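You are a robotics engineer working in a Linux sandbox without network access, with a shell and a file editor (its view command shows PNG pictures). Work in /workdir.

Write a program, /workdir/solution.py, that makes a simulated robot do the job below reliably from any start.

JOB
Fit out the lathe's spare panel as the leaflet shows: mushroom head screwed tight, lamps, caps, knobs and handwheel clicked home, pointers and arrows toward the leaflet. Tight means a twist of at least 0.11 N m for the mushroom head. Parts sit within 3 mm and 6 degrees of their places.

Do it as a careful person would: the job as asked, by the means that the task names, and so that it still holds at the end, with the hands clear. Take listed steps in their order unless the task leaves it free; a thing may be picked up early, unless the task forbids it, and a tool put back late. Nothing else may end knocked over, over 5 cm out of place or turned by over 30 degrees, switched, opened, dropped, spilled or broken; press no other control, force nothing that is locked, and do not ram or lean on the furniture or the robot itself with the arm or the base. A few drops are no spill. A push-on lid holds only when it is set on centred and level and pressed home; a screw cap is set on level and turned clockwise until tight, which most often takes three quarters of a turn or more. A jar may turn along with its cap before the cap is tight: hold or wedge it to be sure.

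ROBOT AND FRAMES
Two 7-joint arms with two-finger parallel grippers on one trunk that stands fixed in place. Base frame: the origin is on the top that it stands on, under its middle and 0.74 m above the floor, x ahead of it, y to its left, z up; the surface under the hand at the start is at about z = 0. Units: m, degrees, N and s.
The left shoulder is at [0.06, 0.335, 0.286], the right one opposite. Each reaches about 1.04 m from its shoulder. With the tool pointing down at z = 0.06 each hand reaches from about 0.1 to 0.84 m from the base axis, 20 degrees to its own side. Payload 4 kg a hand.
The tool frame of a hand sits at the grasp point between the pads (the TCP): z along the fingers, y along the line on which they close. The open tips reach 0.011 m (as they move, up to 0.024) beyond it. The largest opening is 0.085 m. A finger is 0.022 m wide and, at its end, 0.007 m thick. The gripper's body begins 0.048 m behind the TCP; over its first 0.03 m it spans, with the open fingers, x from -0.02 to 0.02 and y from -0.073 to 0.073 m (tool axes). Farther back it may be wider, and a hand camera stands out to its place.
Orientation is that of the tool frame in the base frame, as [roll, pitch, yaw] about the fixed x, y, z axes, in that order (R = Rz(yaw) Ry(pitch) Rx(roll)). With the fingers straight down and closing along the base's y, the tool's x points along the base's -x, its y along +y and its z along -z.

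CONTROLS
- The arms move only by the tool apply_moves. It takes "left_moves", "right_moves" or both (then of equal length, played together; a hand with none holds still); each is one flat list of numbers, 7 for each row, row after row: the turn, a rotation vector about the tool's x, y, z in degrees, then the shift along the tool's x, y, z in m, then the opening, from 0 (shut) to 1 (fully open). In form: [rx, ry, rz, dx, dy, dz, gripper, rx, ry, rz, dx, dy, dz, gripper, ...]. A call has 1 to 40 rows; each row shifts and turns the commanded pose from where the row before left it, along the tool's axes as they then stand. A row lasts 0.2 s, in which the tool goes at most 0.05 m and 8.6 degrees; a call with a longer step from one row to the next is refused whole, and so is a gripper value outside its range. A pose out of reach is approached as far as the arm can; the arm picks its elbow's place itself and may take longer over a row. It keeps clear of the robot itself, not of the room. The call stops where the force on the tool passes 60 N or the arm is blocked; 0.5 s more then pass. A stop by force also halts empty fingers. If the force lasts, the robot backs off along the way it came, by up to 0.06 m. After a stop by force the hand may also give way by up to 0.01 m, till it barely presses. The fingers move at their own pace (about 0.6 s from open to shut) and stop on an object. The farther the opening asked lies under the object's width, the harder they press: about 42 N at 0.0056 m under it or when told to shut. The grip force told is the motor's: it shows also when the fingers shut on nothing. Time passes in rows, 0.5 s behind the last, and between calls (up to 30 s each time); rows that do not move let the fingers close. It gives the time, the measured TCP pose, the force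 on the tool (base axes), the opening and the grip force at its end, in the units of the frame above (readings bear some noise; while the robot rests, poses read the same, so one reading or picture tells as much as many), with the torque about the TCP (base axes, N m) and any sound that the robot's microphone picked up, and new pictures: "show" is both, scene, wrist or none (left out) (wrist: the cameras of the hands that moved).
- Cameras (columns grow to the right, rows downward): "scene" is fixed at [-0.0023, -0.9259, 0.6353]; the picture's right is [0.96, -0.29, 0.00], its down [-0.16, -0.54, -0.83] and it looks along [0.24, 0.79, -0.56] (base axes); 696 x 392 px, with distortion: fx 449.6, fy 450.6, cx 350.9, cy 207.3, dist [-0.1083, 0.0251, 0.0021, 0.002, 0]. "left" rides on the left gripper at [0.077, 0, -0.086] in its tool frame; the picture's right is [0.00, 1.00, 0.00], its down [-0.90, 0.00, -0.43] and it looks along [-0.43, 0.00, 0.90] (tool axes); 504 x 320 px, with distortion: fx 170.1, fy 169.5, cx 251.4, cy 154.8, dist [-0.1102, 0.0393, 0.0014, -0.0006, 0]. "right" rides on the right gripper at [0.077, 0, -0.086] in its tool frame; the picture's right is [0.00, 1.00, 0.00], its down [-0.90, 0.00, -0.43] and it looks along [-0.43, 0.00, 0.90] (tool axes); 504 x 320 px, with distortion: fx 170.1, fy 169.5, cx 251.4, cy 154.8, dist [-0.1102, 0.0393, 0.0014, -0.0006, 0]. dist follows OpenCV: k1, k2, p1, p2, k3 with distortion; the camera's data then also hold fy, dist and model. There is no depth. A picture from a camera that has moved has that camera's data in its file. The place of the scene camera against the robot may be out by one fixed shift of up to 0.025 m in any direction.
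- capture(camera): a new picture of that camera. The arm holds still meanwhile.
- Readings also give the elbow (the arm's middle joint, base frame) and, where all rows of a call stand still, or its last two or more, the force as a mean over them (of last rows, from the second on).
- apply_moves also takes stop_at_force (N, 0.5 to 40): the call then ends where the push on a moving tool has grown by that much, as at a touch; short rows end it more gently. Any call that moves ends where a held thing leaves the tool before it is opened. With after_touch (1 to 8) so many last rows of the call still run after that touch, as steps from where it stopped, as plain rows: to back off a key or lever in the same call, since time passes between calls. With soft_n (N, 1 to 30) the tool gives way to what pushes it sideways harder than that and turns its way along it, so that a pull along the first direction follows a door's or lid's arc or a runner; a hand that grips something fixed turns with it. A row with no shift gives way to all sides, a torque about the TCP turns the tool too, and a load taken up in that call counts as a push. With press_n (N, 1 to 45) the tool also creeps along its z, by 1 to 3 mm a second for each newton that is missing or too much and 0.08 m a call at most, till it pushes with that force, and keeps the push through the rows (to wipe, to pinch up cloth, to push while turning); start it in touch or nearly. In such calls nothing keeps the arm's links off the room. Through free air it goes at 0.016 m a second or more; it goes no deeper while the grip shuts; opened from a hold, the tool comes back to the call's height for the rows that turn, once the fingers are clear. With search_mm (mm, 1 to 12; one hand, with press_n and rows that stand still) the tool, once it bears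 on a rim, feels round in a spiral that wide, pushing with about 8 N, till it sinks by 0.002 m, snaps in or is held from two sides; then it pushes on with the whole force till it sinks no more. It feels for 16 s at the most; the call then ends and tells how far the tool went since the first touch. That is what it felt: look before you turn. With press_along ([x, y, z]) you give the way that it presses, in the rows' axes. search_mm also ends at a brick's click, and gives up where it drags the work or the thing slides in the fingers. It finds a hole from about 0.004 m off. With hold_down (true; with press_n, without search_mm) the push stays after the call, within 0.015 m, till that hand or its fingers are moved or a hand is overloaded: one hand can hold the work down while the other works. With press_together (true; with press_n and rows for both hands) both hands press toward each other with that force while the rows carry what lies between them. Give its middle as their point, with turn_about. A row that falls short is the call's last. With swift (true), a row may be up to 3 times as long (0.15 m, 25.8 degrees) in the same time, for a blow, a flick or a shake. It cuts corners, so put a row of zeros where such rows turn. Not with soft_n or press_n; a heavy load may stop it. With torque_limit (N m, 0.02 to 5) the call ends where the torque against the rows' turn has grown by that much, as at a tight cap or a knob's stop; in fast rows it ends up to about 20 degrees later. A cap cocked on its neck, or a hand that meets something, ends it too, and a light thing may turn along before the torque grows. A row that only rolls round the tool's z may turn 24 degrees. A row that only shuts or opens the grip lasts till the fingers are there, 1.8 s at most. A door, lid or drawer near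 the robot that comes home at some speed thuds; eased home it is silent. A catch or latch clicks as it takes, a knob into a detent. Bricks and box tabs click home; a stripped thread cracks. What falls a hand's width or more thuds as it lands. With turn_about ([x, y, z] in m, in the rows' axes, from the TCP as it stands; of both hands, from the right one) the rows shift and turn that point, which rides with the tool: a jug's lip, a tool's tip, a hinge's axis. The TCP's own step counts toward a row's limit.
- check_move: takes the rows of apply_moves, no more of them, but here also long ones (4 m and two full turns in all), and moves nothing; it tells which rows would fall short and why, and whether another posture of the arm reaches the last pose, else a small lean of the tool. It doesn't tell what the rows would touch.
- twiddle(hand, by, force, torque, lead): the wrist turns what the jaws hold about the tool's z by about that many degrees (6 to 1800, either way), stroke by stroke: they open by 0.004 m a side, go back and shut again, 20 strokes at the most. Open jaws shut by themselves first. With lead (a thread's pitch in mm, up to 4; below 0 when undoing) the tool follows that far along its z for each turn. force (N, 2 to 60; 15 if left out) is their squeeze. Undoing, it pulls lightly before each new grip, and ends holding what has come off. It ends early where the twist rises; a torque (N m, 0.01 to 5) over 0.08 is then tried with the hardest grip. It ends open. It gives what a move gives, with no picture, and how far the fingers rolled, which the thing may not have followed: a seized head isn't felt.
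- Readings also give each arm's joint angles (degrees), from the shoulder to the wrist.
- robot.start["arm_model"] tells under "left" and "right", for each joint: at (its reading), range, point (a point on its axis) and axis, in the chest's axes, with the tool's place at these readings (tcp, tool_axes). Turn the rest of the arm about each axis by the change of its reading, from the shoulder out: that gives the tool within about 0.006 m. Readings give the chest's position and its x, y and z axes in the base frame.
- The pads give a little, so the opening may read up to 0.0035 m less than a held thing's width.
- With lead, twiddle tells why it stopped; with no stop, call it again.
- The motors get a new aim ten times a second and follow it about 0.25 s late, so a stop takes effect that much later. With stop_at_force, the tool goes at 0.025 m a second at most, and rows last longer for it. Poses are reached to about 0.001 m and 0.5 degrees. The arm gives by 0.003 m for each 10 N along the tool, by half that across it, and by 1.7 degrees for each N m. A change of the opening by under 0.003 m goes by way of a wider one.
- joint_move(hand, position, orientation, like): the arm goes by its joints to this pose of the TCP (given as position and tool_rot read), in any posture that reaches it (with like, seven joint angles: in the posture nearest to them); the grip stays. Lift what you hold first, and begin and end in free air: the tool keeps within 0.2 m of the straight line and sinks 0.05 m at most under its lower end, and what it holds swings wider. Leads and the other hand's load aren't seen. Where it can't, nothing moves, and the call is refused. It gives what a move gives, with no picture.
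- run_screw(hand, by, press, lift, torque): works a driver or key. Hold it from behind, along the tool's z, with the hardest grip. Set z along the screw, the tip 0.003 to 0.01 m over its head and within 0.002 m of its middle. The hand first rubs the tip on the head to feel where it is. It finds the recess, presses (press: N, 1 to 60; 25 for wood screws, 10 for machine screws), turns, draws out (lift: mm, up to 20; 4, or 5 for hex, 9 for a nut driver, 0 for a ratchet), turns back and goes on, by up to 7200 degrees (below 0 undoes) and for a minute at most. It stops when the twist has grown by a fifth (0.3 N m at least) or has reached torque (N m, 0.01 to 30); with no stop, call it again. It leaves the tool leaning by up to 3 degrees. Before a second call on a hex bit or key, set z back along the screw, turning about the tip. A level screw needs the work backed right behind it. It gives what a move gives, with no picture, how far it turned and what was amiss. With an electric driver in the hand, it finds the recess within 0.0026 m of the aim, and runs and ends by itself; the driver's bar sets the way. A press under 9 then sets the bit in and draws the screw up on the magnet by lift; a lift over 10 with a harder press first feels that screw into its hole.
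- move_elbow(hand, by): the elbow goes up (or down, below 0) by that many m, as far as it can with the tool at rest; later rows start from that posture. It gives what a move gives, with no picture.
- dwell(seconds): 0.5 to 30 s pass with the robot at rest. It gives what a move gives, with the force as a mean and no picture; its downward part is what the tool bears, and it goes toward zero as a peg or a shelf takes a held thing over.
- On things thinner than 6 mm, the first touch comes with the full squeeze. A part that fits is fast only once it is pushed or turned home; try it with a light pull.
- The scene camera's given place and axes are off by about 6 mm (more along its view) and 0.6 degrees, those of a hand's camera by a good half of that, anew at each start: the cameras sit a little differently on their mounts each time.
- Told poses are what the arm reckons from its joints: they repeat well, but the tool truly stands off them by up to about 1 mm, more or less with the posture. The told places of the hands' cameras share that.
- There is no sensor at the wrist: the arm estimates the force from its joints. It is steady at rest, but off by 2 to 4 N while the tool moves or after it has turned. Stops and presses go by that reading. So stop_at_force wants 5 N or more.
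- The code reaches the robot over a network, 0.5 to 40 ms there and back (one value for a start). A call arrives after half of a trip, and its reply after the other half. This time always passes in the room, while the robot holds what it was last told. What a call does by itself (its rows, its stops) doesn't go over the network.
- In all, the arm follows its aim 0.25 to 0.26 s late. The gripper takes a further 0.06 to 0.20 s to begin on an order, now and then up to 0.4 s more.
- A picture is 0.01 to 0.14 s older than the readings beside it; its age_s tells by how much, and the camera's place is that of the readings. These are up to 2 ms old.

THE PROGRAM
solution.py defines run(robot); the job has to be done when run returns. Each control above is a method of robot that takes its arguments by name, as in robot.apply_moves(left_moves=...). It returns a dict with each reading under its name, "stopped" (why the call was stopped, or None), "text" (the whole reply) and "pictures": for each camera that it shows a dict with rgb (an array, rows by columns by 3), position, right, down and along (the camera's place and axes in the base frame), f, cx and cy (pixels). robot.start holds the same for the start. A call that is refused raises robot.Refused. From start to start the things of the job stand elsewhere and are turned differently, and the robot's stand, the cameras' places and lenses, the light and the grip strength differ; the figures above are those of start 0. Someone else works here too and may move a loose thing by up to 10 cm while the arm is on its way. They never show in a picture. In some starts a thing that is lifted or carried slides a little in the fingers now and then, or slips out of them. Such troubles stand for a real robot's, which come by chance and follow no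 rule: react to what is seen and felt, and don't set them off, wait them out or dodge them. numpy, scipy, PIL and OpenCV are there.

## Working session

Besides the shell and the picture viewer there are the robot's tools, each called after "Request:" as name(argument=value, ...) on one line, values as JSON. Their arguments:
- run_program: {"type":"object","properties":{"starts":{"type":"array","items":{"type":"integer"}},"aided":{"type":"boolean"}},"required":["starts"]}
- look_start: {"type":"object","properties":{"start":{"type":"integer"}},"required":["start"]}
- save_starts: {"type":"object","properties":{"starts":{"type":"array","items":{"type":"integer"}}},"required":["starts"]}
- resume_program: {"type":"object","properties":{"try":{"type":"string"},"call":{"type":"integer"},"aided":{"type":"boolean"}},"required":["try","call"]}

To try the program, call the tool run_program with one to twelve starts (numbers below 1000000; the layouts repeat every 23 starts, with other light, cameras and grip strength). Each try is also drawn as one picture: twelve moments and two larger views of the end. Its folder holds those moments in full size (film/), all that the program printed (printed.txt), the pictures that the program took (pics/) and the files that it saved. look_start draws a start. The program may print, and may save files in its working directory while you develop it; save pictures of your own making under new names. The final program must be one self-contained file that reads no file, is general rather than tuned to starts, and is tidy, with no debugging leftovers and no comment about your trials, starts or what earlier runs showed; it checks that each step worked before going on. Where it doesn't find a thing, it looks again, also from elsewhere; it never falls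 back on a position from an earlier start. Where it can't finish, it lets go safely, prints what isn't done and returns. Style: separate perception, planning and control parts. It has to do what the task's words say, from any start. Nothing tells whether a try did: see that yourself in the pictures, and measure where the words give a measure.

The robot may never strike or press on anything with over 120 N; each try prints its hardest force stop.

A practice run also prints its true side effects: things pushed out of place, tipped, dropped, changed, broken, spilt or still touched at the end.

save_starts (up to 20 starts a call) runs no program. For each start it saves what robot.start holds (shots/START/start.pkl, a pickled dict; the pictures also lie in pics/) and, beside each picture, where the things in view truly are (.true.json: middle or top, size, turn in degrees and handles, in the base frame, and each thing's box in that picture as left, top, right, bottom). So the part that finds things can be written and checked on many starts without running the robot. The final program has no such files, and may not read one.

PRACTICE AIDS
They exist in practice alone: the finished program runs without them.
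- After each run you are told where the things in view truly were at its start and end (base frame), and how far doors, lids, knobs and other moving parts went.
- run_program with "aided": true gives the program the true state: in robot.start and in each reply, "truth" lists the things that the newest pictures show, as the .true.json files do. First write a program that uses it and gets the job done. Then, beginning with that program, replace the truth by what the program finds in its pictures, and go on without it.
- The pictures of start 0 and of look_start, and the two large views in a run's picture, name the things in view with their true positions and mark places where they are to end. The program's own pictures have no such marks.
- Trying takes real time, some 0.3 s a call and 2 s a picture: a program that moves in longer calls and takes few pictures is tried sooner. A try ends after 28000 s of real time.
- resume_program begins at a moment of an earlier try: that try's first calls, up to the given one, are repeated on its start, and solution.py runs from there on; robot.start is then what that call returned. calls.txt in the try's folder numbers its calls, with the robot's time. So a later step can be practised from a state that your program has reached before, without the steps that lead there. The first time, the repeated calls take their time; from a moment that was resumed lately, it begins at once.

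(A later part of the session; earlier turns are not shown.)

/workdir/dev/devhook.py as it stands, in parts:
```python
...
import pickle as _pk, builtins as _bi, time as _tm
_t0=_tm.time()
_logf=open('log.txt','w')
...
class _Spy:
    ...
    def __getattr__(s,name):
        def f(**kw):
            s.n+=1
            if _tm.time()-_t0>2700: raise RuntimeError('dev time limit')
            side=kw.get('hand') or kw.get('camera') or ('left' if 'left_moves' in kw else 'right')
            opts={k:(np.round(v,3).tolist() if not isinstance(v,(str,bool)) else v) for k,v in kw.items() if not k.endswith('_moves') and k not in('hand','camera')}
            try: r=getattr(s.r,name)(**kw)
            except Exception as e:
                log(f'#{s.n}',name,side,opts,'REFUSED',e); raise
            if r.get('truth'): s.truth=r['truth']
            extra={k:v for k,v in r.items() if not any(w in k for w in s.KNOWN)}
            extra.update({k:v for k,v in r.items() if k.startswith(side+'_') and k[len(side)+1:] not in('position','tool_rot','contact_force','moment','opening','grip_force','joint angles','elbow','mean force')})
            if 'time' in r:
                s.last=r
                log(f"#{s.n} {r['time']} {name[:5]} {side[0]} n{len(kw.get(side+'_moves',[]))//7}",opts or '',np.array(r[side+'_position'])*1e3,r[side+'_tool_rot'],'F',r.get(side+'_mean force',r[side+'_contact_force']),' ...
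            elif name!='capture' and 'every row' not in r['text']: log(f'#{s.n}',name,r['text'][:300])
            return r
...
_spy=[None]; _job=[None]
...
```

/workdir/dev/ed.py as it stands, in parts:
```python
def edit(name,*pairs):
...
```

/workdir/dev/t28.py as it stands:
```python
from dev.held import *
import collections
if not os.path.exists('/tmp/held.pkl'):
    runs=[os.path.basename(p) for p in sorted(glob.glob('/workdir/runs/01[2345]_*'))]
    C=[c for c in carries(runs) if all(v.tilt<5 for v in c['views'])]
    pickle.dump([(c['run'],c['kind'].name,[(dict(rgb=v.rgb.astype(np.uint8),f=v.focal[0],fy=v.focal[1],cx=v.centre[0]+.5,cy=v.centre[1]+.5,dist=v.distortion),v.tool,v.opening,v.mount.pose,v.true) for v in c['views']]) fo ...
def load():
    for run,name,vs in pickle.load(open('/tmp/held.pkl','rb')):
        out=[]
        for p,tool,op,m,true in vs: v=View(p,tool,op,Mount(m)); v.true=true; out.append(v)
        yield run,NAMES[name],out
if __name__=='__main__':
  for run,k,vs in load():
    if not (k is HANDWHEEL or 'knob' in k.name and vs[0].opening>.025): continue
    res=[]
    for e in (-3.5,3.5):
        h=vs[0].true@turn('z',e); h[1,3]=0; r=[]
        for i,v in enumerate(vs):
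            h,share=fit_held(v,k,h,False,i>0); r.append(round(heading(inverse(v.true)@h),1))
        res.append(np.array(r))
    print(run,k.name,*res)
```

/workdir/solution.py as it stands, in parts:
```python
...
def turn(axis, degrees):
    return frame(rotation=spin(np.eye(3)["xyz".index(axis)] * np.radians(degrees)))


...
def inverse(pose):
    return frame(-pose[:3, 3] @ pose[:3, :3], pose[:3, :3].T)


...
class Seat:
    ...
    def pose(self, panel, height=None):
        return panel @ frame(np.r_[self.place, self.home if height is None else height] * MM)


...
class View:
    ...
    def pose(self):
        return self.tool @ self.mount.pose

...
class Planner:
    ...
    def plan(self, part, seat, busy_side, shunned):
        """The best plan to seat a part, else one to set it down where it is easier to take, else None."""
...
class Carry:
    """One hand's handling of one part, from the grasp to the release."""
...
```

View /workdir/v/a.png

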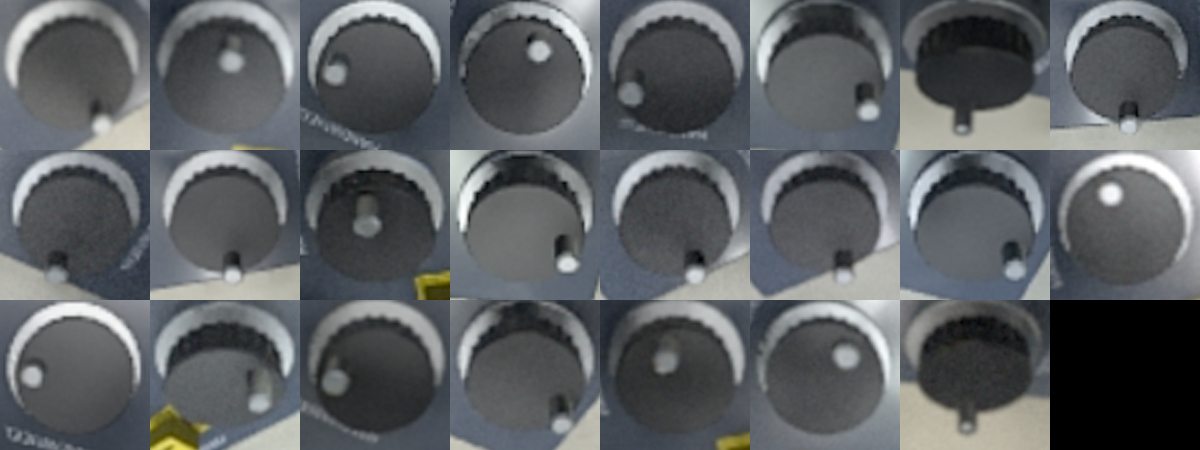

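```bash
cd /workdir && rm -f /tmp/held.pkl && sed -i "s/runs\/01\[2345\]_\*'))\]/runs\/01[23467]_*')) if '017_start115' not in p]/" dev/t28.py && python3 -m dev.t28 > /tmp/before.txt; python3 - <<'E'
from dev.ed import edit
edit('p3y',
('''    wave = np.average(shades * np.exp(1j * kind.flutes * angles), weights=window)
    plain = abs(wave) ** 2 > 0.1 * np.average(shades ** 2, weights=window)
''','''    counts = kind.flutes + np.array([0, -10, -8, 8, 10, 14])
    wave, *others = np.exp(1j * np.outer(counts, angles)) @ (shades * window)
    plain = abs(wave) > 2.5 * np.abs(others).mean()
'''))
E
python3 -m dev.t28 > /tmp/after.txt; diff /tmp/before.txt /tmp/after.txt; grep wheel /tmp/after.txt | grep "01[67]"
```

```text
7c7
< 012_start7 handwheel [-3.3 -0.1 -0.4] [-3.4 -0.2 -0.5]
---
> 012_start7 handwheel [-3.3 -0.8 -0.4] [-3.4 -0.8 -0.5]
18c18
< 013_start39 handwheel [ 0.3  0.9 -0.7] [ 0.2  0.9 -0.8]
---
> 013_start39 handwheel [0.3 0.9 0.4] [0.2 0.9 0.4]
30c30
< 016_start106 handwheel [ 0.5 -1.9 -1.7] [ 0.5 -2.1 -1.7]
---
> 016_start106 handwheel [-2.1 -1.9 -1.7] [ 1.6 -2.  -1.7]
34c34
< 016_start110 handwheel [0.1 0.3] [0.1 0.3]
---
> 016_start110 handwheel [ 0.1 -0.4] [ 0.1 -0.4]
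44c44
< 017_start117 handwheel [1.2 3.  3.5] [1.1 2.8 3.3]
---
> 017_start117 handwheel [0.5 2.6 3. ] [8.1 8.2 3. ]
49c49
< 017_start121 handwheel [0.9 0.6 0.3] [0.9 0.7 0.3]
---
> 017_start121 handwheel [ 0.9 -0.   0.3] [ 0.9 -0.   0.3]
51c51
< 017_start122 handwheel [-0.1  0.3] [-0.2  0.3]
---
> 017_start122 handwheel [-1.7 -0.5] [1.9 1.4]
016_start100 handwheel [-0.] [-0.1]
016_start100 handwheel [-0.1 -0.7] [-0.1 -0.8]
016_start101 handwheel [0.3 1. ] [0.3 1.1]
016_start102 handwheel [-0.2  0.3] [-0.2  0.3]
016_start103 handwheel [0.7 0.8 0.2] [0.8 0.8 0.2]
016_start104 handwheel [0.3 0.5] [0.9 0.6]
016_start105 handwheel [ 0.1 -0.7] [-0.3 -0.9]
016_start106 handwheel [-2.1 -1.9 -1.7] [ 1.6 -2.  -1.7]
016_start107 handwheel [ 0.3 -0.3] [ 0.2 -0.3]
016_start108 handwheel [-0.1 -0.3] [-0.1 -0.3]
016_start109 handwheel [ 0.6 -0.2] [ 0.6 -0.2]
016_start110 handwheel [ 0.1 -0.4] [ 0.1 -0.4]
016_start111 handwheel [-0.2 -0.3] [-0.2 -0.3]
017_start108 handwheel [0.2 0.4 0.3] [0.2 0.4 0.3]
017_start112 handwheel [1.2] [1.2]
017_start112 handwheel [0.8] [0.7]
017_start112 handwheel [ 0.6 -0. ] [ 0.6 -0. ]
017_start113 handwheel [-0.   0.2] [-0.   0.2]
017_start114 handwheel [-0.4 -0.5] [-0.4 -0.5]
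017_start116 handwheel [1.4 0.5] [1.5 0.5]
017_start117 handwheel [0.5 2.6 3. ] [8.1 8.2 3. ]
017_start118 handwheel [ 0.8 -0.3] [ 0.8 -0.3]
017_start119 handwheel [ 0.1 -0.4] [ 0.1 -0.4]
017_start120 handwheel [-0.6 -0. ] [-0.6  0. ]
017_start121 handwheel [ 0.9 -0.   0.3] [ 0.9 -0.   0.3]
017_start122 handwheel [-1.7 -0.5] [1.9 1.4]
```

```bash
cd /workdir && python3 - <<'E'
from dev.ed import edit
edit('p3y',
('''    counts = kind.flutes + np.array([0, -10, -8, 8, 10, 14])
    wave, *others = np.exp(1j * np.outer(counts, angles)) @ (shades * window)
    plain = abs(wave) > 2.5 * np.abs(others).mean()
''','''    wave = np.average(shades * np.exp(1j * kind.flutes * angles), weights=window)
    plain = abs(wave) ** 2 > 0.1 * np.average(shades ** 2, weights=window)
'''))
E
cat dev/trouble.py; cat src/p3z_bench.py src/p4a_arm.py
```

```text
# ---- practice: put each part down badly first, then let the job recover it ----
_fill=Job.fill; _grips=grips
def _fill2(self,seat):
    global grips
    rng=np.random.default_rng([int(1e4*abs(_spy[0].start['left_position'][2])),SEATS.index(seat)])
    mode=rng.choice(MODES)
    if mode=='side' and seat.fixing=='lay': mode='none'
    log('TROUBLE',seat.label,mode)
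    try:
        if mode!='none':
            part=self.scout.find(seat,[])
            if mode=='side':
                G=[replace(g,rest=90) for g in _grips(part.kind,90) if g.rest==0]
                grips=lambda k,f=0:G if f==0 else _grips(k,f)
                opts=[self.planner.carry_plan(s,part,next(self.planner.free_spots(s,part)),None,[],30) for s in HANDS]
                grips=_grips
                plan=min(opts,key=lambda o:o[0])[1]
                if plan: self.carry_out(plan); log('LAID',show(plan.target),plan.target[:3,2])
            else:
                plan=self.planner.plan(part,seat,self.rig.busy,[]); self.scout.ready(plan.side)
                h=Carry(self.bench,self.rig,plan); h.come_near(); self.bench.loose.remove(part); h.take()
                to=h.tool_for(plan.target); d=(h.hand.aim-to)[:3,3]*[1,1,0]
                if mode=='panel': h.bring(raised(frame(unit(d)*rng.choice([0,.02,.035,.05])+np.r_[rng.uniform(-.004,.004,2),0])@to,HOVER))
                h.let_go(); self.scout.mislaid[part.kind]=h.pose[:3,3]; self.scout.look(h.hand,part.kind)
                log('DROPPED',[(t['name'],t['centre'],t['tilt']) for t in _spy[0].truth if t['name'] in part.kind.name],h.pose[:3,3])
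    except Setback as e: log('trouble failed',e)
    return _fill(self,seat)
Job.fill=_fill2


@dataclass(eq=False)
class Part:
    kind: Kind
    pose: np.ndarray
    certainty: float = 1.0
    seen_from: float = 1.0   # the distance of the camera that gave the pose

    @property
    def centre(self):
        return self.kind.centre(self.pose)

    @property
    def level(self):
        """The height of what it lies on: the bench or the panel."""
        return PANEL_TOP if self.centre[2] > PANEL_TOP else 0.0

    @property
    def solid(self):
        if self.kind.square:
            return block(self.pose, self.kind.shape.corners.min(0), self.kind.shape.corners.max(0))
        return drum(self.pose, self.kind.radius, self.kind.height)

    def resembles(self, other):
        return self.kind is other.kind and distance(self.pose, other.pose) < 5 * MM and angle_between(self.pose, other.pose) < 12

    def clashes(self, other):
        return min(self.solid.gaps(other.centre), other.solid.gaps(self.centre)) < 3 * MM


class Bench:
    """What is known of the things on the bench."""

    TOP = block(np.eye(4), (-2, -2, -1), (2, 2, 0))
    TRUNK = [drum(np.eye(4), 0.05, 0.085), block(np.eye(4), (-0.1, -0.03, 0.08), (0.068, 0.03, 0.108)),
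             capsule((-0.01, 0, 0.1), (-0.21, 0, 0.9), 0.03)]

    def __init__(self):
        self.panel = self.leaflet = None
        self.loose, self.fitted = [], {}

    @property
    def panel_box(self):
        return block(self.panel, np.multiply(PANEL_SIZE, (-0.5, -0.5, -1)) * MM, np.multiply(PANEL_SIZE, (0.5, 0.5, 0)) * MM)

    def area(self, level):
        """Where parts may lie: the panel's top, or the stretch of bench round the panel."""
        x, y = np.multiply(PANEL_SIZE[:2], MM / 2) - 2 * MM if level else (0.58, 0.35)
        return block(raised(self.panel, level - PANEL_TOP), (-x, -y, 0), (x, y, 0))

    def furniture(self):
        """The large things: the robot's trunk, the panel with its lugs, the wall behind it and the leaflet."""
        solids = list(self.TRUNK)
        if self.panel is not None:
            solids += [self.panel_box, block(self.panel, (-0.172, -0.012, -PANEL_TOP), (0.172, 0.012, 0.005 - PANEL_TOP)),
                       block(self.panel, (-2, 0.445, -PANEL_TOP), (2, 1, 2))]
        if self.leaflet is not None:
            width, height = np.multiply(LEAFLET_SHEET, MM)
            solids += [block(self.leaflet @ LEAFLET_FACE, (-width / 2, 0, -0.004), (width / 2, height, 0), pad=0.006),
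                       block(self.leaflet, (-width / 2, -0.02, 0), (width / 2, 0.1, 0.12), pad=0.006)]
        elif self.panel is not None:
            solids += [block(self.panel @ shift(y=0.11, z=-PANEL_TOP) @ turn("x", 60), (-0.3, 0, -0.2), (0.3, 0.31, 0))]
        return solids

    def posts(self, apart_from=None):
        places = {seat.place: seat for seat in reversed(SEATS) if seat.place != apart_from}
        return [drum(seat.pose(self.panel, 0), 0.006 if seat.kind.square else 0.01, seat.entry * MM)
                for seat in places.values()] if self.panel is not None else []

    def fixtures(self):
        return [part.solid for part in self.fitted.values()] + self.posts()

    def things(self, part=None, seat=None):
        """The small things, less the given part and less the post of the given seat."""
        parts = [other for other in self.loose + list(self.fitted.values()) if other is not part]
        return [other.solid for other in parts] + self.posts(seat and seat.place)

    def spots(self):
        """Points all over the bench and the panel where parts may lie."""
        points = carry(self.panel, grid(np.arange(-0.56, 0.57, 0.02), np.arange(-0.32, 0.33, 0.02), 0.008 - PANEL_TOP))
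        points[self.panel_box.gaps(points) < 0] += UP * PANEL_TOP
        return points[gaps(points, self.furniture()) > 0.005]

    def hides_panel(self, points, eye):
        return screened(points, eye, [part.solid for part in self.fitted.values()])

    def lying_about(self, kind):
        """The loose parts of a kind, the surest first."""
        return sorted((part for part in self.loose if part.kind is kind), key=lambda part: -part.certainty)

    def update(self, found, gone):
        """Takes in parts that were found, in place of what was thought to lie there, and forgets those that are gone."""
        kept = [part for part in self.loose if part not in gone]
        for new in found:
            kept = [part for part in kept if not new.clashes(part)]
        self.loose = kept + found


# ======================================================================================
# Planning
# ======================================================================================

class Arm:
    """The kinematics of one arm, built from the robot's own description of it."""

    def __init__(self, model, chest):
        self.zero, self.limits = np.radians(model["at"]), np.radians(model["range"])
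        self.points = carry(chest, model["point"])
        self.axes = unit(np.array(model["axis"]) @ chest[:3, :3].T)
        self.tool = chest @ frame(model["tcp"], Rotation.from_matrix(np.transpose(model["tool_axes"])).as_matrix())
        self.base = self.points[1] * [1, 1, 0]
        self.wrist = carry(inverse(self.tool), self.points[5])
        self.sense = np.sign(self.axes[0, 2])

    def chain(self, joints):
        """The joints' points and axes and the tool's pose."""
        rotation, offset = np.eye(3), np.zeros(3)
        points, axes = np.empty((7, 3)), np.empty((7, 3))
        for index, angle in enumerate(joints - self.zero):
            points[index], axes[index] = rotation @ self.points[index] + offset, rotation @ self.axes[index]
            rotation = rotation @ spin(self.axes[index] * angle)
            offset = points[index] - rotation @ self.points[index]
        return points, axes, frame(offset, rotation) @ self.tool

    def solve(self, goal, joints, free=(1,) * 7):
        """The nearest joint angles that bring the tool to the goal, or None."""
        for _ in range(15):
            points, axes, tool = self.chain(joints)
            error = np.r_[goal[:3, 3] - tool[:3, 3], 0.3 * rotation_vector(goal[:3, :3] @ tool[:3, :3].T)]
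            if np.linalg.norm(error) < 0.5 * MM:
                inside = np.all((joints > self.limits[:, 0] + 0.02) & (joints < self.limits[:, 1] - 0.02))
                return joints if inside else None
            jacobian = np.c_[np.cross(axes, tool[:3, 3] - points), 0.3 * axes].T * free
            step = jacobian.T @ np.linalg.solve(jacobian @ jacobian.T + 1e-4 * np.eye(6), error)
            joints = joints + step / max(1.0, np.abs(step).max() / 0.5)
        return None

    def stance(self, tool):
        """A tool pose as radius, bearing, height, twist against the bearing, and two angles of lean."""
        x, y, z = tool[:3, 3] - self.base
        swing = unit(np.cross(tool[:3, 2], UP)) * np.arccos(np.clip(-tool[2, 2], -1, 1))
        bearing, yaw = np.degrees(np.arctan2(y, x)), heading(spin(-swing) @ tool[:3, :3])
        return np.r_[np.hypot(x, y), bearing, z, wrap(yaw - bearing), carry(turn("z", -bearing), swing)[:2]]

    def pose(self, radius, bearing, height, twist, *swing):
        """The tool pose of a stance."""
        leaning = frame((radius, 0, height), spin(np.r_[swing or (0, 0), 0]))
        return frame(self.base) @ turn("z", bearing) @ leaning @ turn("z", twist) @ DOWN

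    def leaning_out(self, tool, pivot, degrees):
        """The tool swung about one of its points so that the fingers point away from the arm's base."""
        point = carry(tool, pivot)
        swing = spin(unit(np.cross(point - self.base, UP)) * np.radians(degrees))
        return frame(point, swing) @ frame(-point) @ tool

    def at_level(self, stance, height):
        """The stance at another height, drawn in as far as the arm's length then asks for."""
        spans = [carry(self.pose(stance[0], stance[1], z, *stance[3:]), self.wrist) - self.points[1] for z in (stance[2], height)]
        farthest = np.sqrt(max(0.69, np.linalg.norm(spans[0])) ** 2 - spans[1][2] ** 2)
        return np.r_[stance[0] - max(np.linalg.norm(spans[1][:2]) - farthest, 0), stance[1], height, stance[3:]]

    def upright(self, tool):
        """The joint angles for a tool pose with the elbow straight up, or None."""
        _, bearing, _, twist = self.stance(tool)[:4]
        guess = np.radians([self.sense * bearing, 30, 0, 95, 0, 55, self.sense * twist])
        return self.solve(tool, guess, free=(1, 1, 0, 1, 1, 1, 1))

    def strain(self, tool):
        """A cost that grows toward the ends of the arm's reach and of the wrist's turn."""
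        span = np.linalg.norm(carry(tool, self.wrist) - self.points[1])
        _, bearing, _, twist = np.abs(self.stance(tool)[:4])
        if not 0.258 < span < 0.722 or twist > 160 or bearing > 125:
            return np.inf
        return 3 * ramp(span, 0.33, 0.258) ** 2 + 3 * ramp(span, 0.64, 0.722) ** 2 + twist / 200 + 3 * ramp(twist, 110, 160)

    def links(self, joints):
        """Spheres along the upper arm and the forearm."""
        shoulder, elbow, wrist = self.chain(joints)[0][[1, 3, 5]]
        return np.vstack([np.linspace(shoulder, elbow, 8)[3:], np.linspace(elbow, wrist, 7)[1:]]), np.full(11, 0.065)

    def column(self):
        return [drum(frame(self.base), 0.049, 0.25), capsule(self.points[1] - 0.02 * UP, self.points[1], 0.075)]

    def solids(self, joints):
        points, _, tool = self.chain(joints)
        return self.column() + [capsule(points[1], points[3], 0.065), capsule(points[3], points[5], 0.065),
                                block(tool, (-0.045, -0.06, -0.33), (0.08, 0.06, 0.01), pad=0.02)]


@lru_cache(maxsize=None)
def hand_spheres(opening_mm):
    """Points all over the hand in its tool frame, each with the margin that it keeps."""
    centres, radii = [], []
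    for index, solid in enumerate(hand_solids(opening_mm)):
        spacing, margin = (4, 1) if index < 2 else (9, 2.5) if index < 6 else (16, 4)
        points = []
        for corners in solid[ConvexHull(solid).simplices]:
            count = int(np.ptp(corners, axis=0).max() / spacing) + 1
            shares = [(a, b, count - a - b) for a in range(count + 1) for b in range(count + 1 - a)]
            points.append(np.array(shares) / count @ corners)
        points = np.vstack([solid] + points)
        points = points[np.unique(np.round(points / spacing), axis=0, return_index=True)[1]]
        centres.append(points * MM)
        radii.append(np.full(len(points), margin * MM))
    return np.vstack(centres), np.concatenate(radii)


def hand_room(tool, opening, solids, load=None):
    """The clearance of a hand, and of the points of its load, from the solids."""
    centres, radii = hand_spheres(round(opening / MM))
    if load is not None:
        centres, radii = np.vstack([centres, load]), np.r_[radii, np.zeros(len(load))]
    return clearance(carry(tool, centres), radii, solids)


def straight(start, goal, step, degrees=7.0):
    """The poses after `start` on the straight way to `goal`."""
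    vector = rotation_vector(start[:3, :3].T @ goal[:3, :3])
    count = int(np.ceil(max(distance(start, goal) / step, angle_between(start, goal) / degrees, 1)))
    return [frame(start[:3, 3] + share * (goal[:3, 3] - start[:3, 3]), start[:3, :3] @ spin(share * vector))
            for share in np.arange(1, count + 1) / count]


def cheapest(options, least, extra, bound=np.inf):
    """The lowest total of `least` and `extra` under the bound, with its option; `extra` is slow to work out."""
    best = None
    for cost, option in sorted(((least(option), option) for option in options), key=lambda pair: pair[0]):
        if cost >= bound:
            break
        cost += extra(option)
        if cost < bound:
            bound, best = cost, option
    return (np.inf, None) if best is None else (bound, best)
```

```bash
cd /workdir && for r in runs/01[23467]_*; do n=$(basename $r); [ $n = 017_start115 ] && continue; grep -h "STOP.*\(held\|left the\|leaves\|slip\)" $r/log.txt 2>/dev/null | awk -v n=$n '{print n, $0}' | sed 's/ F \[.*STOP//; s/; the comm.*//' | cut -c1-190; done
```

```text
012_start1 #196 421.6 apply r n8 {'press_n': 12, 'press_along': [-0.005, 0.002, 1.0], 'search_mm': 4} [250.7 112.8  82.8] [-179.7, 0.3, 70.6] stopped in row 8 (right hand): it sank and bears
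012_start1 #215 448.7 apply r n8 {'press_n': 12, 'press_along': [-0.005, -0.002, 1.0], 'search_mm': 4} [250.4  57.   82.6] [179.6, -0.1, 60.7] stopped in row 8 (right hand): it sank and bear
012_start1 #256 525.5 apply l n8 {'press_n': 12, 'press_along': [-0.005, 0.002, 1.0], 'search_mm': 4} [250.4  55.6  80.7] [179.9, -0.4, -59.9] stopped in row 8 (left hand): it sank and bears
012_start1 #277 570.5 apply r n8 {'press_n': 12, 'press_along': [0.002, -0.002, 1.0], 'search_mm': 4} [250.2   4.5  75.3] [179.8, 0.5, 90.2] stopped in row 8 (right hand): it sank and bears 
012_start1 #305 624.9 apply l n8 {'press_n': 12, 'press_along': [0.002, 0.002, 1.0], 'search_mm': 4} [250.1 -42.4  75.5] [180.0, 0.2, -89.8] stopped in row 8 (left hand): it sank and bears a
012_start1 #347 709.6 apply r n8 {'press_n': 12, 'press_along': [0.005, -0.002, 1.0], 'search_mm': 4} [331.7 -36.1  87.8] [-179.9, 0.2, 0.9] stopped in row 8 (right hand): it sank and bears 
012_start10 #115 204.1 apply l n8 {'press_n': 12, 'press_along': [-0.017, 0.0, 1.0], 'search_mm': 4} [328.1   9.7  94.8] [-179.9, -1.0, -49.6] stopped in row 8 (left hand): it sank and bears
012_start10 #183 412.4 apply r n8 {'press_n': 12, 'press_along': [-0.0, -0.002, 1.0], 'search_mm': 4} [250.2 -43.7  83.2] [179.7, 0.0, 60.2] stopped in row 8 (right hand): it sank and bears 
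012_start10 #195 429.6 apply r n8  [ 427.7 -101.1   88.7] [179.9, -0.1, 30.0] stopped in row 8 (right hand): the held thing left the tool
012_start10 #231 480.4 apply r n8 {'press_n': 12, 'press_along': [-0.007, -0.002, 1.0], 'search_mm': 4} [250.7 -43.   80.4] [179.9, -0.1, 60.3] stopped in row 8 (right hand): it sank and bea
012_start10 #330 675.9 apply l n8  [ 263.9 -368.1   82.3] [179.8, -10.0, -80.4] stopped in row 8 (left hand): the held thing left the tool
012_start2 #167 389.8 apply r n8 {'press_n': 12, 'press_along': [-0.0, 0.002, 1.0], 'search_mm': 4} [200.4 -37.6  82.9] [-179.8, 0.2, 69.7] stopped in row 8 (right hand): it sank and bears a
012_start2 #242 517.0 apply l n8 {'press_n': 12, 'press_along': [-0.009, 0.002, 1.0], 'search_mm': 4} [200.5 -94.9  80.9] [-179.9, -0.2, -70.6] stopped in row 8 (left hand): it sank and bear
012_start2 #261 551.4 apply l n8 {'press_n': 12, 'press_along': [0.016, -0.003, 1.0], 'search_mm': 4} [ 200.8 -146.2   75.2] [-180.0, 0.5, 0.5] stopped in row 8 (left hand): it sank and bear
012_start2 #353 784.9 apply r n19  [ 232.3 -261.6  140.5] [-179.6, 30.7, -41.7] stopped in row 17 (right hand): the held thing left the tool
012_start4 #308 549.2 apply r n8 {'press_n': 12, 'press_along': [0.676, -0.001, 0.737], 'search_mm': 4} [ 338.6 -127.7   75.9] [179.8, 42.8, 45.7] stopped in row 8 (right hand): it sank and 
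012_start6 #108 182.4 apply l n8 {'press_n': 12, 'press_along': [-0.012, -0.002, 1.0], 'search_mm': 4} [329.1   8.5  95. ] [179.8, -2.2, -50.2] stopped in row 8 (left hand): it sank and bear
012_start6 #206 429.4 apply l n8 {'press_n': 12, 'press_along': [-0.003, 0.002, 1.0], 'search_mm': 4} [250.5 -44.6  81.1] [-179.9, -0.7, -59.7] stopped in row 8 (left hand): it sank and bear
012_start6 #228 478.1 apply r n8 {'press_n': 12, 'press_along': [-0.01, -0.002, 1.0], 'search_mm': 4} [250.1 -96.1  74.4] [178.8, -0.3, 90.0] stopped in row 8 (right hand): it sank and bears
012_start6 #279 576.2 apply r n8 {'press_n': 12, 'press_along': [-0.012, -0.0, 1.0], 'search_mm': 4} [331.6 -67.4  87.7] [179.8, -0.3, 0.4] stopped in row 8 (right hand): it sank and bears a
012_start7 #80 141.3 apply r n8 {'press_n': 12, 'press_along': [0.115, 0.003, 0.993], 'search_mm': 4} [ 280.1 -304.1   68.3] [-180.0, 7.3, 10.0] stopped in row 8 (right hand): it sank and be
012_start7 #156 356.6 apply l n8 {'press_n': 12, 'press_along': [-0.002, 0.002, 1.0], 'search_mm': 4} [250.4 -87.6  83.4] [179.6, 0.2, -70.0] stopped in row 6 (left hand): it sank and bears 
012_start7 #205 435.2 apply r n8 {'press_n': 12, 'press_along': [0.003, -0.007, 1.0], 'search_mm': 4} [251.9 -86.5  81.5] [179.8, 0.3, 49.9] stopped in row 8 (right hand): it sank and bears 
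012_start7 #250 518.0 apply l n8 {'press_n': 12, 'press_along': [-0.016, -0.002, 1.0], 'search_mm': 4} [ 250.2 -195.2   74.6] [180.0, -0.7, -91.3] stopped in row 8 (left hand): it sank and b
012_start7 #272 562.6 apply r n8 {'press_n': 12, 'press_along': [0.167, -0.0, 0.986], 'search_mm': 4} [ 257.  -242.6   76.3] [179.7, 10.2, -0.5] stopped in row 8 (right hand): it sank and be
012_start7 #294 607.7 apply l n8 {'press_n': 12, 'press_along': [-0.017, -0.005, 1.0], 'search_mm': 4} [ 330.4 -167.7   86.8] [179.9, -0.4, -0.4] stopped in row 8 (left hand): it sank and be
012_start9 #136 233.6 apply l n8 {'press_n': 12, 'press_along': [-0.002, -0.002, 1.0], 'search_mm': 4} [249.7 111.8  82.8] [-179.9, 0.4, -50.3] stopped in row 8 (left hand): it sank and bear
012_start9 #231 402.0 apply l n8 {'press_n': 12, 'press_along': [0.172, 0.002, 0.985], 'search_mm': 4} [241.3   4.3  77.4] [179.9, 9.8, 178.4] stopped in row 7 (left hand): it sank and bears
012_start9 #293 499.7 apply l n8 {'press_n': 12, 'press_along': [0.002, -0.005, 1.0], 'search_mm': 4} [331.3 -35.9  87.3] [179.6, 0.1, 0.1] stopped in row 8 (left hand): it sank and bears ag
013_start26 #305 701.0 apply r n8 {'press_n': 12, 'press_along': [0.002, -0.003, 1.0], 'search_mm': 4} [250.1   4.1  75.6] [-179.9, 0.1, -0.4] stopped in row 8 (right hand): it sank and bear
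013_start26 #329 757.7 apply l n8 {'press_n': 12, 'press_along': [-0.0, 0.002, 1.0], 'search_mm': 4} [249.5 -41.4  75.4] [178.7, -0.2, 0.0] stopped in row 8 (left hand): it sank and bears ag
013_start26 #377 857.2 apply r n8 {'press_n': 12, 'press_along': [0.172, 0.0, 0.985], 'search_mm': 4} [326.6 -36.   89.1] [179.8, 10.1, 179.8] stopped in row 8 (right hand): it sank and bear
013_start28 #188 459.4 apply r n8 {'press_n': 12, 'press_along': [0.002, 0.0, 1.0], 'search_mm': 4} [249.9 111.9  82.8] [179.9, 0.0, 70.0] stopped in row 8 (right hand): it sank and bears ag
013_start28 #207 488.6 apply r n8 {'press_n': 12, 'press_along': [0.003, 0.002, 1.0], 'search_mm': 4} [250.2  56.6  82.5] [179.6, 0.3, 60.0] stopped in row 8 (right hand): it sank and bears 
013_start28 #276 627.7 apply l n8 {'press_n': 12, 'press_along': [0.005, 0.003, 1.0], 'search_mm': 4} [250.5   3.9  74.7] [-179.9, 0.5, -0.3] stopped in row 8 (left hand): it sank and bears 
013_start31 #271 622.1 apply l n8 {'press_n': 12, 'press_along': [0.009, 0.0, 1.0], 'search_mm': 4} [249.    3.7  75.5] [179.8, 0.6, 179.9] stopped in row 8 (left hand): it sank and bears ag
013_start31 #294 664.0 apply l n8 {'press_n': 12, 'press_along': [-0.172, -0.007, 0.985], 'search_mm': 4} [250.1 -37.2  76.7] [179.7, -10.0, -90.1] stopped in row 8 (left hand): it sank and 
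013_start31 #313 704.6 apply l n8 {'press_n': 12, 'press_along': [0.179, -0.003, 0.984], 'search_mm': 4} [332.   35.5  76.7] [-180.0, 10.3, 70.7] stopped in row 8 (left hand): it sank and be
013_start31 #336 744.2 apply l n8 {'press_n': 12, 'press_along': [-0.0, 0.002, 1.0], 'search_mm': 4} [329.5 -36.   87.5] [179.7, 0.0, 0.1] stopped in row 8 (left hand): it sank and bears aga
013_start34 #172 425.1 apply r n8 {'press_n': 12, 'press_along': [0.177, 0.003, 0.984], 'search_mm': 4} [252.8  61.3  84.5] [-179.8, 10.7, 59.7] stopped in row 8 (right hand): it sank and be
013_start34 #235 539.1 apply l n8 {'press_n': 12, 'press_along': [0.002, -0.003, 1.0], 'search_mm': 4} [250.2   4.   75.3] [180.0, 0.2, 0.1] stopped in row 8 (left hand): it sank and bears a
013_start34 #272 609.5 apply l n8 {'press_n': 12, 'press_along': [0.002, 0.002, 1.0], 'search_mm': 4} [330.5  32.3  87.5] [179.7, 0.3, -0.2] stopped in row 8 (left hand): it sank and bears a
013_start34 #294 654.9 apply r n8 {'press_n': 12, 'press_along': [-0.003, -0.003, 1.0], 'search_mm': 4} [330.3 -35.6  87.5] [179.9, 0.1, -0.1] stopped in row 8 (right hand): it sank and bear
013_start35 #202 520.0 apply r n8 {'press_n': 12, 'press_along': [-0.005, 0.007, 1.0], 'search_mm': 4} [250.2 113.   82.7] [-179.5, 0.2, 70.2] stopped in row 8 (right hand): it sank and bear
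013_start35 #293 726.6 apply l n8 {'press_n': 12, 'press_along': [0.005, 0.005, 1.0], 'search_mm': 4} [249.4   3.8  74.7] [-179.5, 0.7, 0.1] stopped in row 8 (left hand): it sank and bears a
013_start35 #361 860.4 apply l n8 {'press_n': 12, 'press_along': [-0.002, -0.002, 1.0], 'search_mm': 4} [331.4 -36.1  86.9] [180.0, 0.0, 0.2] stopped in row 8 (left hand): it sank and bears 
013_start37 #213 539.2 apply l n8 {'press_n': 12, 'press_along': [0.002, 0.003, 1.0], 'search_mm': 4} [199.6 -36.9  82.2] [-179.6, 0.2, -69.6] stopped in row 8 (left hand): it sank and bears
013_start37 #307 722.6 apply r n8 {'press_n': 12, 'press_along': [0.186, 0.0, 0.983], 'search_mm': 4} [ 203.9 -145.9   77.1] [179.9, 10.3, -0.6] stopped in row 8 (right hand): it sank and be
013_start37 #352 822.9 apply r n8 {'press_n': 12, 'press_along': [-0.005, -0.002, 1.0], 'search_mm': 4} [ 281.  -117.9   87.6] [180.0, 0.0, -0.4] stopped in row 8 (right hand): it sank and b
013_start39 #185 482.8 apply l n8 {'press_n': 12, 'press_along': [-0.003, -0.002, 1.0], 'search_mm': 4} [663.4  49.   82.7] [-179.7, 0.1, -29.7] stopped in row 8 (left hand): it sank and bea
013_start39 #254 593.5 apply l n8 {'press_n': 12, 'press_along': [0.003, 0.003, 1.0], 'search_mm': 4} [554.3  50.7  74.6] [-180.0, -0.3, -90.1] stopped in row 8 (left hand): it sank and bear
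013_start39 #291 653.5 apply l n8 {'press_n': 12, 'press_along': [0.002, 0.0, 1.0], 'search_mm': 4} [582.1 -30.5  87.9] [179.9, 0.1, -90.1] stopped in row 8 (left hand): it sank and bears ag
013_start39 #323 714.4 apply l n24  [438.5  19.9 137.5] [179.9, 0.0, -35.1] stopped in row 20 (left hand): the held thing left the tool
013_start43 #319 702.6 apply r n8 {'press_n': 12, 'press_along': [0.174, -0.002, 0.985], 'search_mm': 4} [335.8 -68.4  89.1] [-179.9, 10.0, 0.0] stopped in row 8 (right hand): it sank and be
013_start43 #365 802.4 apply l n8 {'press_n': 12, 'press_along': [-0.003, 0.003, 1.0], 'search_mm': 4} [ 331.1 -135.8   86.8] [179.9, -0.5, 0.1] stopped in row 8 (left hand): it sank and bea
016_start100 #367 823.8 apply l n8 {'press_n': 12, 'press_along': [-0.0, -0.003, 1.0], 'search_mm': 4} [249.3   3.3  75. ] [180.0, -0.2, 179.7] stopped in row 8 (left hand): it sank and bear
016_start100 #414 921.8 apply l n8 {'press_n': 12, 'press_along': [0.175, -0.003, 0.984], 'search_mm': 4} [332.1  35.7  76.7] [179.8, 10.2, 61.9] stopped in row 8 (left hand): it sank and be
016_start100 #461 1010.2 apply r n21  [ 321.3 -155.9  137.7] [179.8, 0.3, 28.0] stopped in row 15 (right hand): the held thing left the tool
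016_start101 #211 505.0 apply l n8 {'press_n': 12, 'press_along': [-0.002, 0.002, 1.0], 'search_mm': 4} [250.3  55.5  83.1] [-179.7, 0.3, -59.9] stopped in row 8 (left hand): it sank and bea
016_start101 #287 658.7 apply l n15  [ 241.2 -110.8  132.4] [-179.9, 8.5, -145.4] stopped in row 7 (left hand): the held thing left the tool
016_start101 #378 857.2 apply l n8 {'press_n': 12, 'press_along': [0.003, 0.002, 1.0], 'search_mm': 4} [250.4 -42.   75.4] [179.9, -0.1, 0.5] stopped in row 8 (left hand): it sank and bears 
016_start101 #409 936.0 apply l n8 {'press_n': 12, 'press_along': [-0.174, 0.002, 0.985], 'search_mm': 4} [326.4  32.   88.7] [179.9, -10.5, 0.4] stopped in row 8 (left hand): it sank and be
016_start101 #452 1010.7 apply l n8 {'press_n': 12, 'press_along': [0.0, 0.002, 1.0], 'search_mm': 4} [ 275.  -104.3   81.6] [-179.9, -0.2, -81.6] stopped in row 8 (left hand): it sank and b
016_start102 #195 481.6 apply l n8 {'press_n': 12, 'press_along': [0.005, 0.003, 1.0], 'search_mm': 4} [249.7  11.4  82.5] [-179.7, 0.5, -59.6] stopped in row 8 (left hand): it sank and bear
016_start103 #292 648.5 apply l n8 {'press_n': 12, 'press_along': [-0.005, -0.002, 1.0], 'search_mm': 4} [249.4 -42.4  75.2] [-179.9, -0.2, 0.4] stopped in row 8 (left hand): it sank and bea
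016_start103 #318 698.5 apply l n8 {'press_n': 12, 'press_along': [-0.005, -0.005, 1.0], 'search_mm': 4} [331.3  31.8  86.8] [180.0, 0.1, 0.2] stopped in row 8 (left hand): it sank and bears
016_start104 #75 161.5 apply l n16  [329.4 107.7 121.5] [-179.9, 0.1, -40.0] stopped in row 13 (left hand): the held thing left the tool
016_start104 #216 536.8 apply r n8 {'press_n': 12, 'press_along': [0.005, 0.012, 1.0], 'search_mm': 4} [250.3 111.4  83.1] [-179.4, 0.1, 69.9] stopped in row 8 (right hand): it sank and bear
016_start104 #242 587.9 apply l n8 {'press_n': 12, 'press_along': [0.002, -0.002, 1.0], 'search_mm': 4} [249.9  56.5  82.8] [180.0, -0.2, -60.1] stopped in row 8 (left hand): it sank and bea
016_start104 #319 738.8 apply l n8 {'press_n': 12, 'press_along': [0.002, 0.0, 1.0], 'search_mm': 4} [248.9   3.6  75.1] [-179.9, -0.2, 0.4] stopped in row 8 (left hand): it sank and bears a
016_start104 #394 880.4 apply l n8 {'press_n': 12, 'press_along': [-0.003, 0.002, 1.0], 'search_mm': 4} [331.7 -36.2  87.4] [-179.8, 0.2, 0.0] stopped in row 8 (left hand): it sank and bears
016_start105 #335 750.7 apply l n8 {'press_n': 12, 'press_along': [0.002, 0.002, 1.0], 'search_mm': 4} [ 251.1 -241.9   75.3] [179.7, 0.3, -90.3] stopped in row 8 (left hand): it sank and be
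016_start105 #361 805.2 apply r n8 {'press_n': 12, 'press_along': [0.344, 0.003, 0.939], 'search_mm': 4} [ 339.5 -167.6   89.7] [179.8, 20.3, 0.1] stopped in row 8 (right hand): it sank and 
016_start106 #212 533.9 apply l n8 {'press_n': 12, 'press_along': [-0.009, -0.002, 1.0], 'search_mm': 4} [200.  -38.1  82.7] [180.0, 0.2, -69.9] stopped in row 8 (left hand): it sank and bea
016_start106 #369 842.7 apply r n8 {'press_n': 12, 'press_along': [-0.005, -0.0, 1.0], 'search_mm': 4} [ 280.2 -117.7   87.7] [179.6, 0.1, 0.0] stopped in row 8 (right hand): it sank and bea
016_start107 #283 653.4 apply l n8 {'press_n': 12, 'press_along': [-0.002, 0.0, 1.0], 'search_mm': 4} [249.8   3.4  74.9] [-179.9, 0.5, -90.3] stopped in row 8 (left hand): it sank and bears
016_start107 #329 731.4 apply l n8 {'press_n': 12, 'press_along': [-0.002, -0.002, 1.0], 'search_mm': 4} [330.2  31.8  87.3] [179.9, 0.4, 0.0] stopped in row 8 (left hand): it sank and bears
016_start108 #346 755.7 apply l n8 {'press_n': 12, 'press_along': [-0.0, 0.002, 1.0], 'search_mm': 4} [660.8  48.8  82.9] [-179.8, -0.1, -20.1] stopped in row 8 (left hand): it sank and bear
016_start108 #368 792.5 apply l n8 {'press_n': 12, 'press_along': [-0.007, -0.0, 1.0], 'search_mm': 4} [604.9  48.8  83. ] [180.0, 0.0, -30.3] stopped in row 8 (left hand): it sank and bears
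016_start108 #415 874.1 apply l n8 {'press_n': 12, 'press_along': [-0.007, 0.005, 1.0], 'search_mm': 4} [601.1  51.3  77.9] [179.9, -2.3, -30.2] stopped in row 8 (left hand): it sank and bea
016_start108 #437 911.1 apply l n8 {'press_n': 12, 'press_along': [0.005, -0.003, 1.0], 'search_mm': 4} [553.1  49.   74.8] [-180.0, 0.0, -90.2] stopped in row 8 (left hand): it sank and bea
016_start108 #480 987.9 apply l n8 {'press_n': 12, 'press_along': [-0.005, -0.0, 1.0], 'search_mm': 4} [581.1 -31.6  87.6] [179.9, -0.2, -90.0] stopped in row 8 (left hand): it sank and bear
016_start109 #276 639.7 apply l n8 {'press_n': 12, 'press_along': [0.005, -0.0, 1.0], 'search_mm': 4} [249.6   3.6  74.4] [-179.9, 0.0, 0.2] stopped in row 8 (left hand): it sank and bears a
016_start110 #407 970.4 apply r n8 {'press_n': 12, 'press_along': [-0.174, -0.0, 0.985], 'search_mm': 4} [149.3 107.6  84.9] [179.8, -10.3, 80.7] stopped in row 8 (right hand): it sank and b
016_start110 #450 1044.8 apply r n8 {'press_n': 12, 'press_along': [-0.177, -0.002, 0.984], 'search_mm': 4} [149.3 108.2  82. ] [179.9, -9.8, 80.3] stopped in row 8 (right hand): it sank and
017_start108 #324 703.3 apply l n8 {'press_n': 12, 'press_along': [-0.003, -0.002, 1.0], 'search_mm': 4} [581.4 -31.4  87.7] [179.5, 0.1, -89.9] stopped in row 8 (left hand): it sank and bea
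017_start108 #346 746.1 apply l n8 {'press_n': 12, 'press_along': [0.0, -0.002, 1.0], 'search_mm': 4} [513.4 -31.4  87.7] [179.8, 0.2, -90.2] stopped in row 8 (left hand): it sank and bears 
017_start112 #164 354.1 apply r n14  [ 316.7 -287.8  122.5] [-180.0, 10.1, 9.1] stopped in row 7 (right hand): the held thing left the tool
017_start112 #281 654.2 apply r n8 {'press_n': 12, 'press_along': [-0.0, -0.0, 1.0], 'search_mm': 4} [252.9 -39.3  82.8] [-179.9, 0.7, 59.7] stopped in row 8 (right hand): it sank and bears 
017_start112 #384 833.2 apply r n20  [ 364.5 -134.6  144.4] [-179.8, 8.3, 4.8] stopped in row 15 (right hand): the held thing left the tool
017_start112 #413 910.5 apply r n8 {'press_n': 12, 'press_along': [0.0, 0.0, 1.0], 'search_mm': 4} [327.5 -68.1  87.3] [179.9, -0.3, 0.0] stopped in row 8 (right hand): it sank and bears aga
017_start112 #460 1008.7 apply r n8  [ 192.6 -546.6   82.2] [-179.7, 9.8, -61.6] stopped in row 8 (right hand): the held thing left the tool
017_start112 #482 1069.4 apply r n21  [ 310.6 -354.1  139.6] [180.0, 10.0, 30.8] stopped in row 12 (right hand): the held thing left the tool
017_start113 #297 661.0 apply l n8 {'press_n': 12, 'press_along': [0.177, 0.003, 0.984], 'search_mm': 4} [ 255.  -241.8   77.1] [-180.0, 10.2, -0.1] stopped in row 8 (left hand): it sank and
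017_start113 #345 758.0 apply r n8 {'press_n': 12, 'press_along': [-0.002, 0.003, 1.0], 'search_mm': 4} [ 330.8 -236.    87.7] [-179.9, -0.4, -0.1] stopped in row 8 (right hand): it sank and
017_start113 #371 803.8 apply r n8 {'press_n': 12, 'press_along': [0.177, -0.002, 0.984], 'search_mm': 4} [ 279.  -303.9   83.9] [179.8, 10.2, 20.1] stopped in row 8 (right hand): it sank an
017_start114 #254 598.2 apply r n8 {'press_n': 12, 'press_along': [0.162, 0.002, 0.987], 'search_mm': 4} [200.4   8.4  84. ] [179.1, 8.6, 69.2] stopped in row 8 (right hand): it sank and bea
017_start114 #285 663.6 apply l n8 {'press_n': 12, 'press_along': [0.005, -0.003, 1.0], 'search_mm': 4} [199.8 -45.9  75.4] [180.0, 0.2, 0.2] stopped in row 8 (left hand): it sank and bears 
017_start114 #311 716.9 apply r n8 {'press_n': 12, 'press_along': [0.002, 0.002, 1.0], 'search_mm': 4} [199.3 -91.8  75. ] [179.7, -0.1, 0.4] stopped in row 8 (right hand): it sank and bears
017_start114 #338 778.2 apply l n8 {'press_n': 12, 'press_along': [-0.002, -0.003, 1.0], 'search_mm': 4} [281.2 -17.9  87.5] [-179.9, 0.2, 0.1] stopped in row 8 (left hand): it sank and bear
017_start116 #286 695.1 apply r n8 {'press_n': 12, 'press_along': [0.003, -0.003, 1.0], 'search_mm': 4} [249.7   4.3  75. ] [179.5, 0.6, 90.1] stopped in row 8 (right hand): it sank and bear
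017_start116 #362 839.5 apply r n8 {'press_n': 12, 'press_along': [-0.0, 0.0, 1.0], 'search_mm': 4} [330.4 -35.9  87.5] [-179.7, 0.1, 0.1] stopped in row 8 (right hand): it sank and bears ag
017_start117 #288 643.9 apply r n8 {'press_n': 12, 'press_along': [0.497, -0.002, 0.868], 'search_mm': 4} [ 212.5 -192.1   77.2] [-179.9, 29.9, -0.5] stopped in row 8 (right hand): it sank a
017_start118 #81 178.9 apply r n15  [ 403.5 -186.4  121.2] [179.7, 0.0, 23.0] stopped in row 7 (right hand): the held thing left the tool
017_start118 #402 875.2 apply r n8 {'press_n': 12, 'press_along': [0.17, -0.002, 0.985], 'search_mm': 4} [325.1 -35.2  91.5] [-179.8, 10.6, -179.8] stopped in row 8 (right hand): it sank and
017_start118 #434 942.5 apply l n8 {'press_n': 12, 'press_along': [0.007, -0.005, 1.0], 'search_mm': 4} [ 274.6 -105.2   82.9] [179.9, 0.4, -150.1] stopped in row 8 (left hand): it sank and 
017_start119 #191 487.2 apply r n8 {'press_n': 12, 'press_along': [0.002, -0.002, 1.0], 'search_mm': 4} [250.1  11.4  82.2] [180.0, 0.2, 59.8] stopped in row 8 (right hand): it sank and bear
017_start119 #216 536.9 apply l n8 {'press_n': 12, 'press_along': [-0.002, 0.005, 1.0], 'search_mm': 4} [249.7 -44.4  83. ] [-179.8, 0.2, -59.9] stopped in row 8 (left hand): it sank and bea
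017_start119 #373 880.7 apply r n8 {'press_n': 12, 'press_along': [0.663, -0.0, 0.749], 'search_mm': 4} [ 339.7 -128.8   75.7] [-180.0, 42.0, 38.3] stopped in row 8 (right hand): it sank and
017_start120 #256 578.1 apply r n8 {'press_n': 12, 'press_along': [0.344, -0.002, 0.939], 'search_mm': 4} [254.3  64.5  85.1] [179.8, 20.0, 59.9] stopped in row 8 (right hand): it sank and b
017_start120 #309 689.5 apply r n8 {'press_n': 12, 'press_along': [0.002, -0.003, 1.0], 'search_mm': 4} [249.9 -42.5  74.9] [179.9, 0.1, 90.0] stopped in row 8 (right hand): it sank and bear
017_start121 #169 410.7 apply l n8 {'press_n': 12, 'press_along': [0.007, 0.002, 1.0], 'search_mm': 4} [250.2  11.8  82.9] [-179.9, 0.7, -59.6] stopped in row 8 (left hand): it sank and bear
017_start121 #288 637.0 apply l n8 {'press_n': 12, 'press_along': [0.177, -0.0, 0.984], 'search_mm': 4} [ 250.4 -146.6   77. ] [179.8, 10.5, -90.3] stopped in row 8 (left hand): it sank and 
017_start121 #313 688.3 apply r n8 {'press_n': 12, 'press_along': [0.003, -0.002, 1.0], 'search_mm': 4} [330.2 -67.9  87.2] [179.9, 0.2, -0.4] stopped in row 8 (right hand): it sank and bear
017_start121 #338 744.9 apply l n8 {'press_n': 12, 'press_along': [-0.0, -0.002, 1.0], 'search_mm': 4} [ 330.4 -136.1   88. ] [-179.9, -0.1, 0.0] stopped in row 8 (left hand): it sank and be
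017_start121 #362 790.4 apply l n8 {'press_n': 12, 'press_along': [-0.182, 0.005, 0.983], 'search_mm': 4} [ 273.3 -201.6   84. ] [180.0, -10.5, -61.8] stopped in row 8 (left hand): it sank a
017_start122 #185 453.4 apply l n8 {'press_n': 12, 'press_along': [-0.002, -0.0, 1.0], 'search_mm': 4} [249.8 -87.7  82.8] [-179.9, -0.5, -70.2] stopped in row 8 (left hand): it sank and bea
017_start122 #256 589.9 apply r n8 {'press_n': 12, 'press_along': [0.003, -0.0, 1.0], 'search_mm': 4} [ 249.5 -144.2   79.7] [179.1, -1.6, 40.0] stopped in row 8 (right hand): it sank and be
017_start122 #286 659.0 apply l n8 {'press_n': 12, 'press_along': [-0.009, 0.0, 1.0], 'search_mm': 4} [ 249.3 -195.8   74. ] [-178.7, -1.3, -89.6] stopped in row 8 (left hand): it sank and b
017_start122 #313 717.8 apply r n8 {'press_n': 12, 'press_along': [0.179, -0.005, 0.984], 'search_mm': 4} [ 253.9 -241.7   76.9] [179.8, 10.4, 0.2] stopped in row 8 (right hand): it sank and
017_start122 #343 782.5 apply l n8 {'press_n': 12, 'press_along': [-0.003, 0.003, 1.0], 'search_mm': 4} [ 331.3 -167.9   87.2] [-179.9, 0.2, 0.1] stopped in row 8 (left hand): it sank and be
017_start122 #370 844.8 apply r n8 {'press_n': 12, 'press_along': [0.34, -0.003, 0.94], 'search_mm': 4} [ 327.  -229.3   76.2] [179.8, 20.5, 122.0] stopped in row 8 (right hand): it sank and
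```

```bash
cd /workdir && cat > dev/askew.py <<'E'

# ---- practice: seat round parts askew ----
_os=Carry.over_seat
def _os2(self,height):
    t=_os(self,height)
    if self.kind.directed and not self.plan.grip.hold.squares:
        if not hasattr(self,'_e'): self._e=np.random.default_rng(_spy[0].n).choice([-7,7])
        p=self.seat.pose(self.panel); t=p@turn('z',self._e)@inverse(p)@t
    return t
Carry.over_seat=_os2
E
sed -i 's/_tm.time()-_t0>2700/_tm.time()-_t0>LIMIT/; s/^_t0=_tm.time()/_t0=_tm.time(); LIMIT=2700/' dev/devhook.py
(cat src/p*.py dev/devhook.py dev/trouble.py dev/askew.py; echo "MODES=['panel','panel','none']; LIMIT=4500") > solution.py
```

```text
(no output)
```

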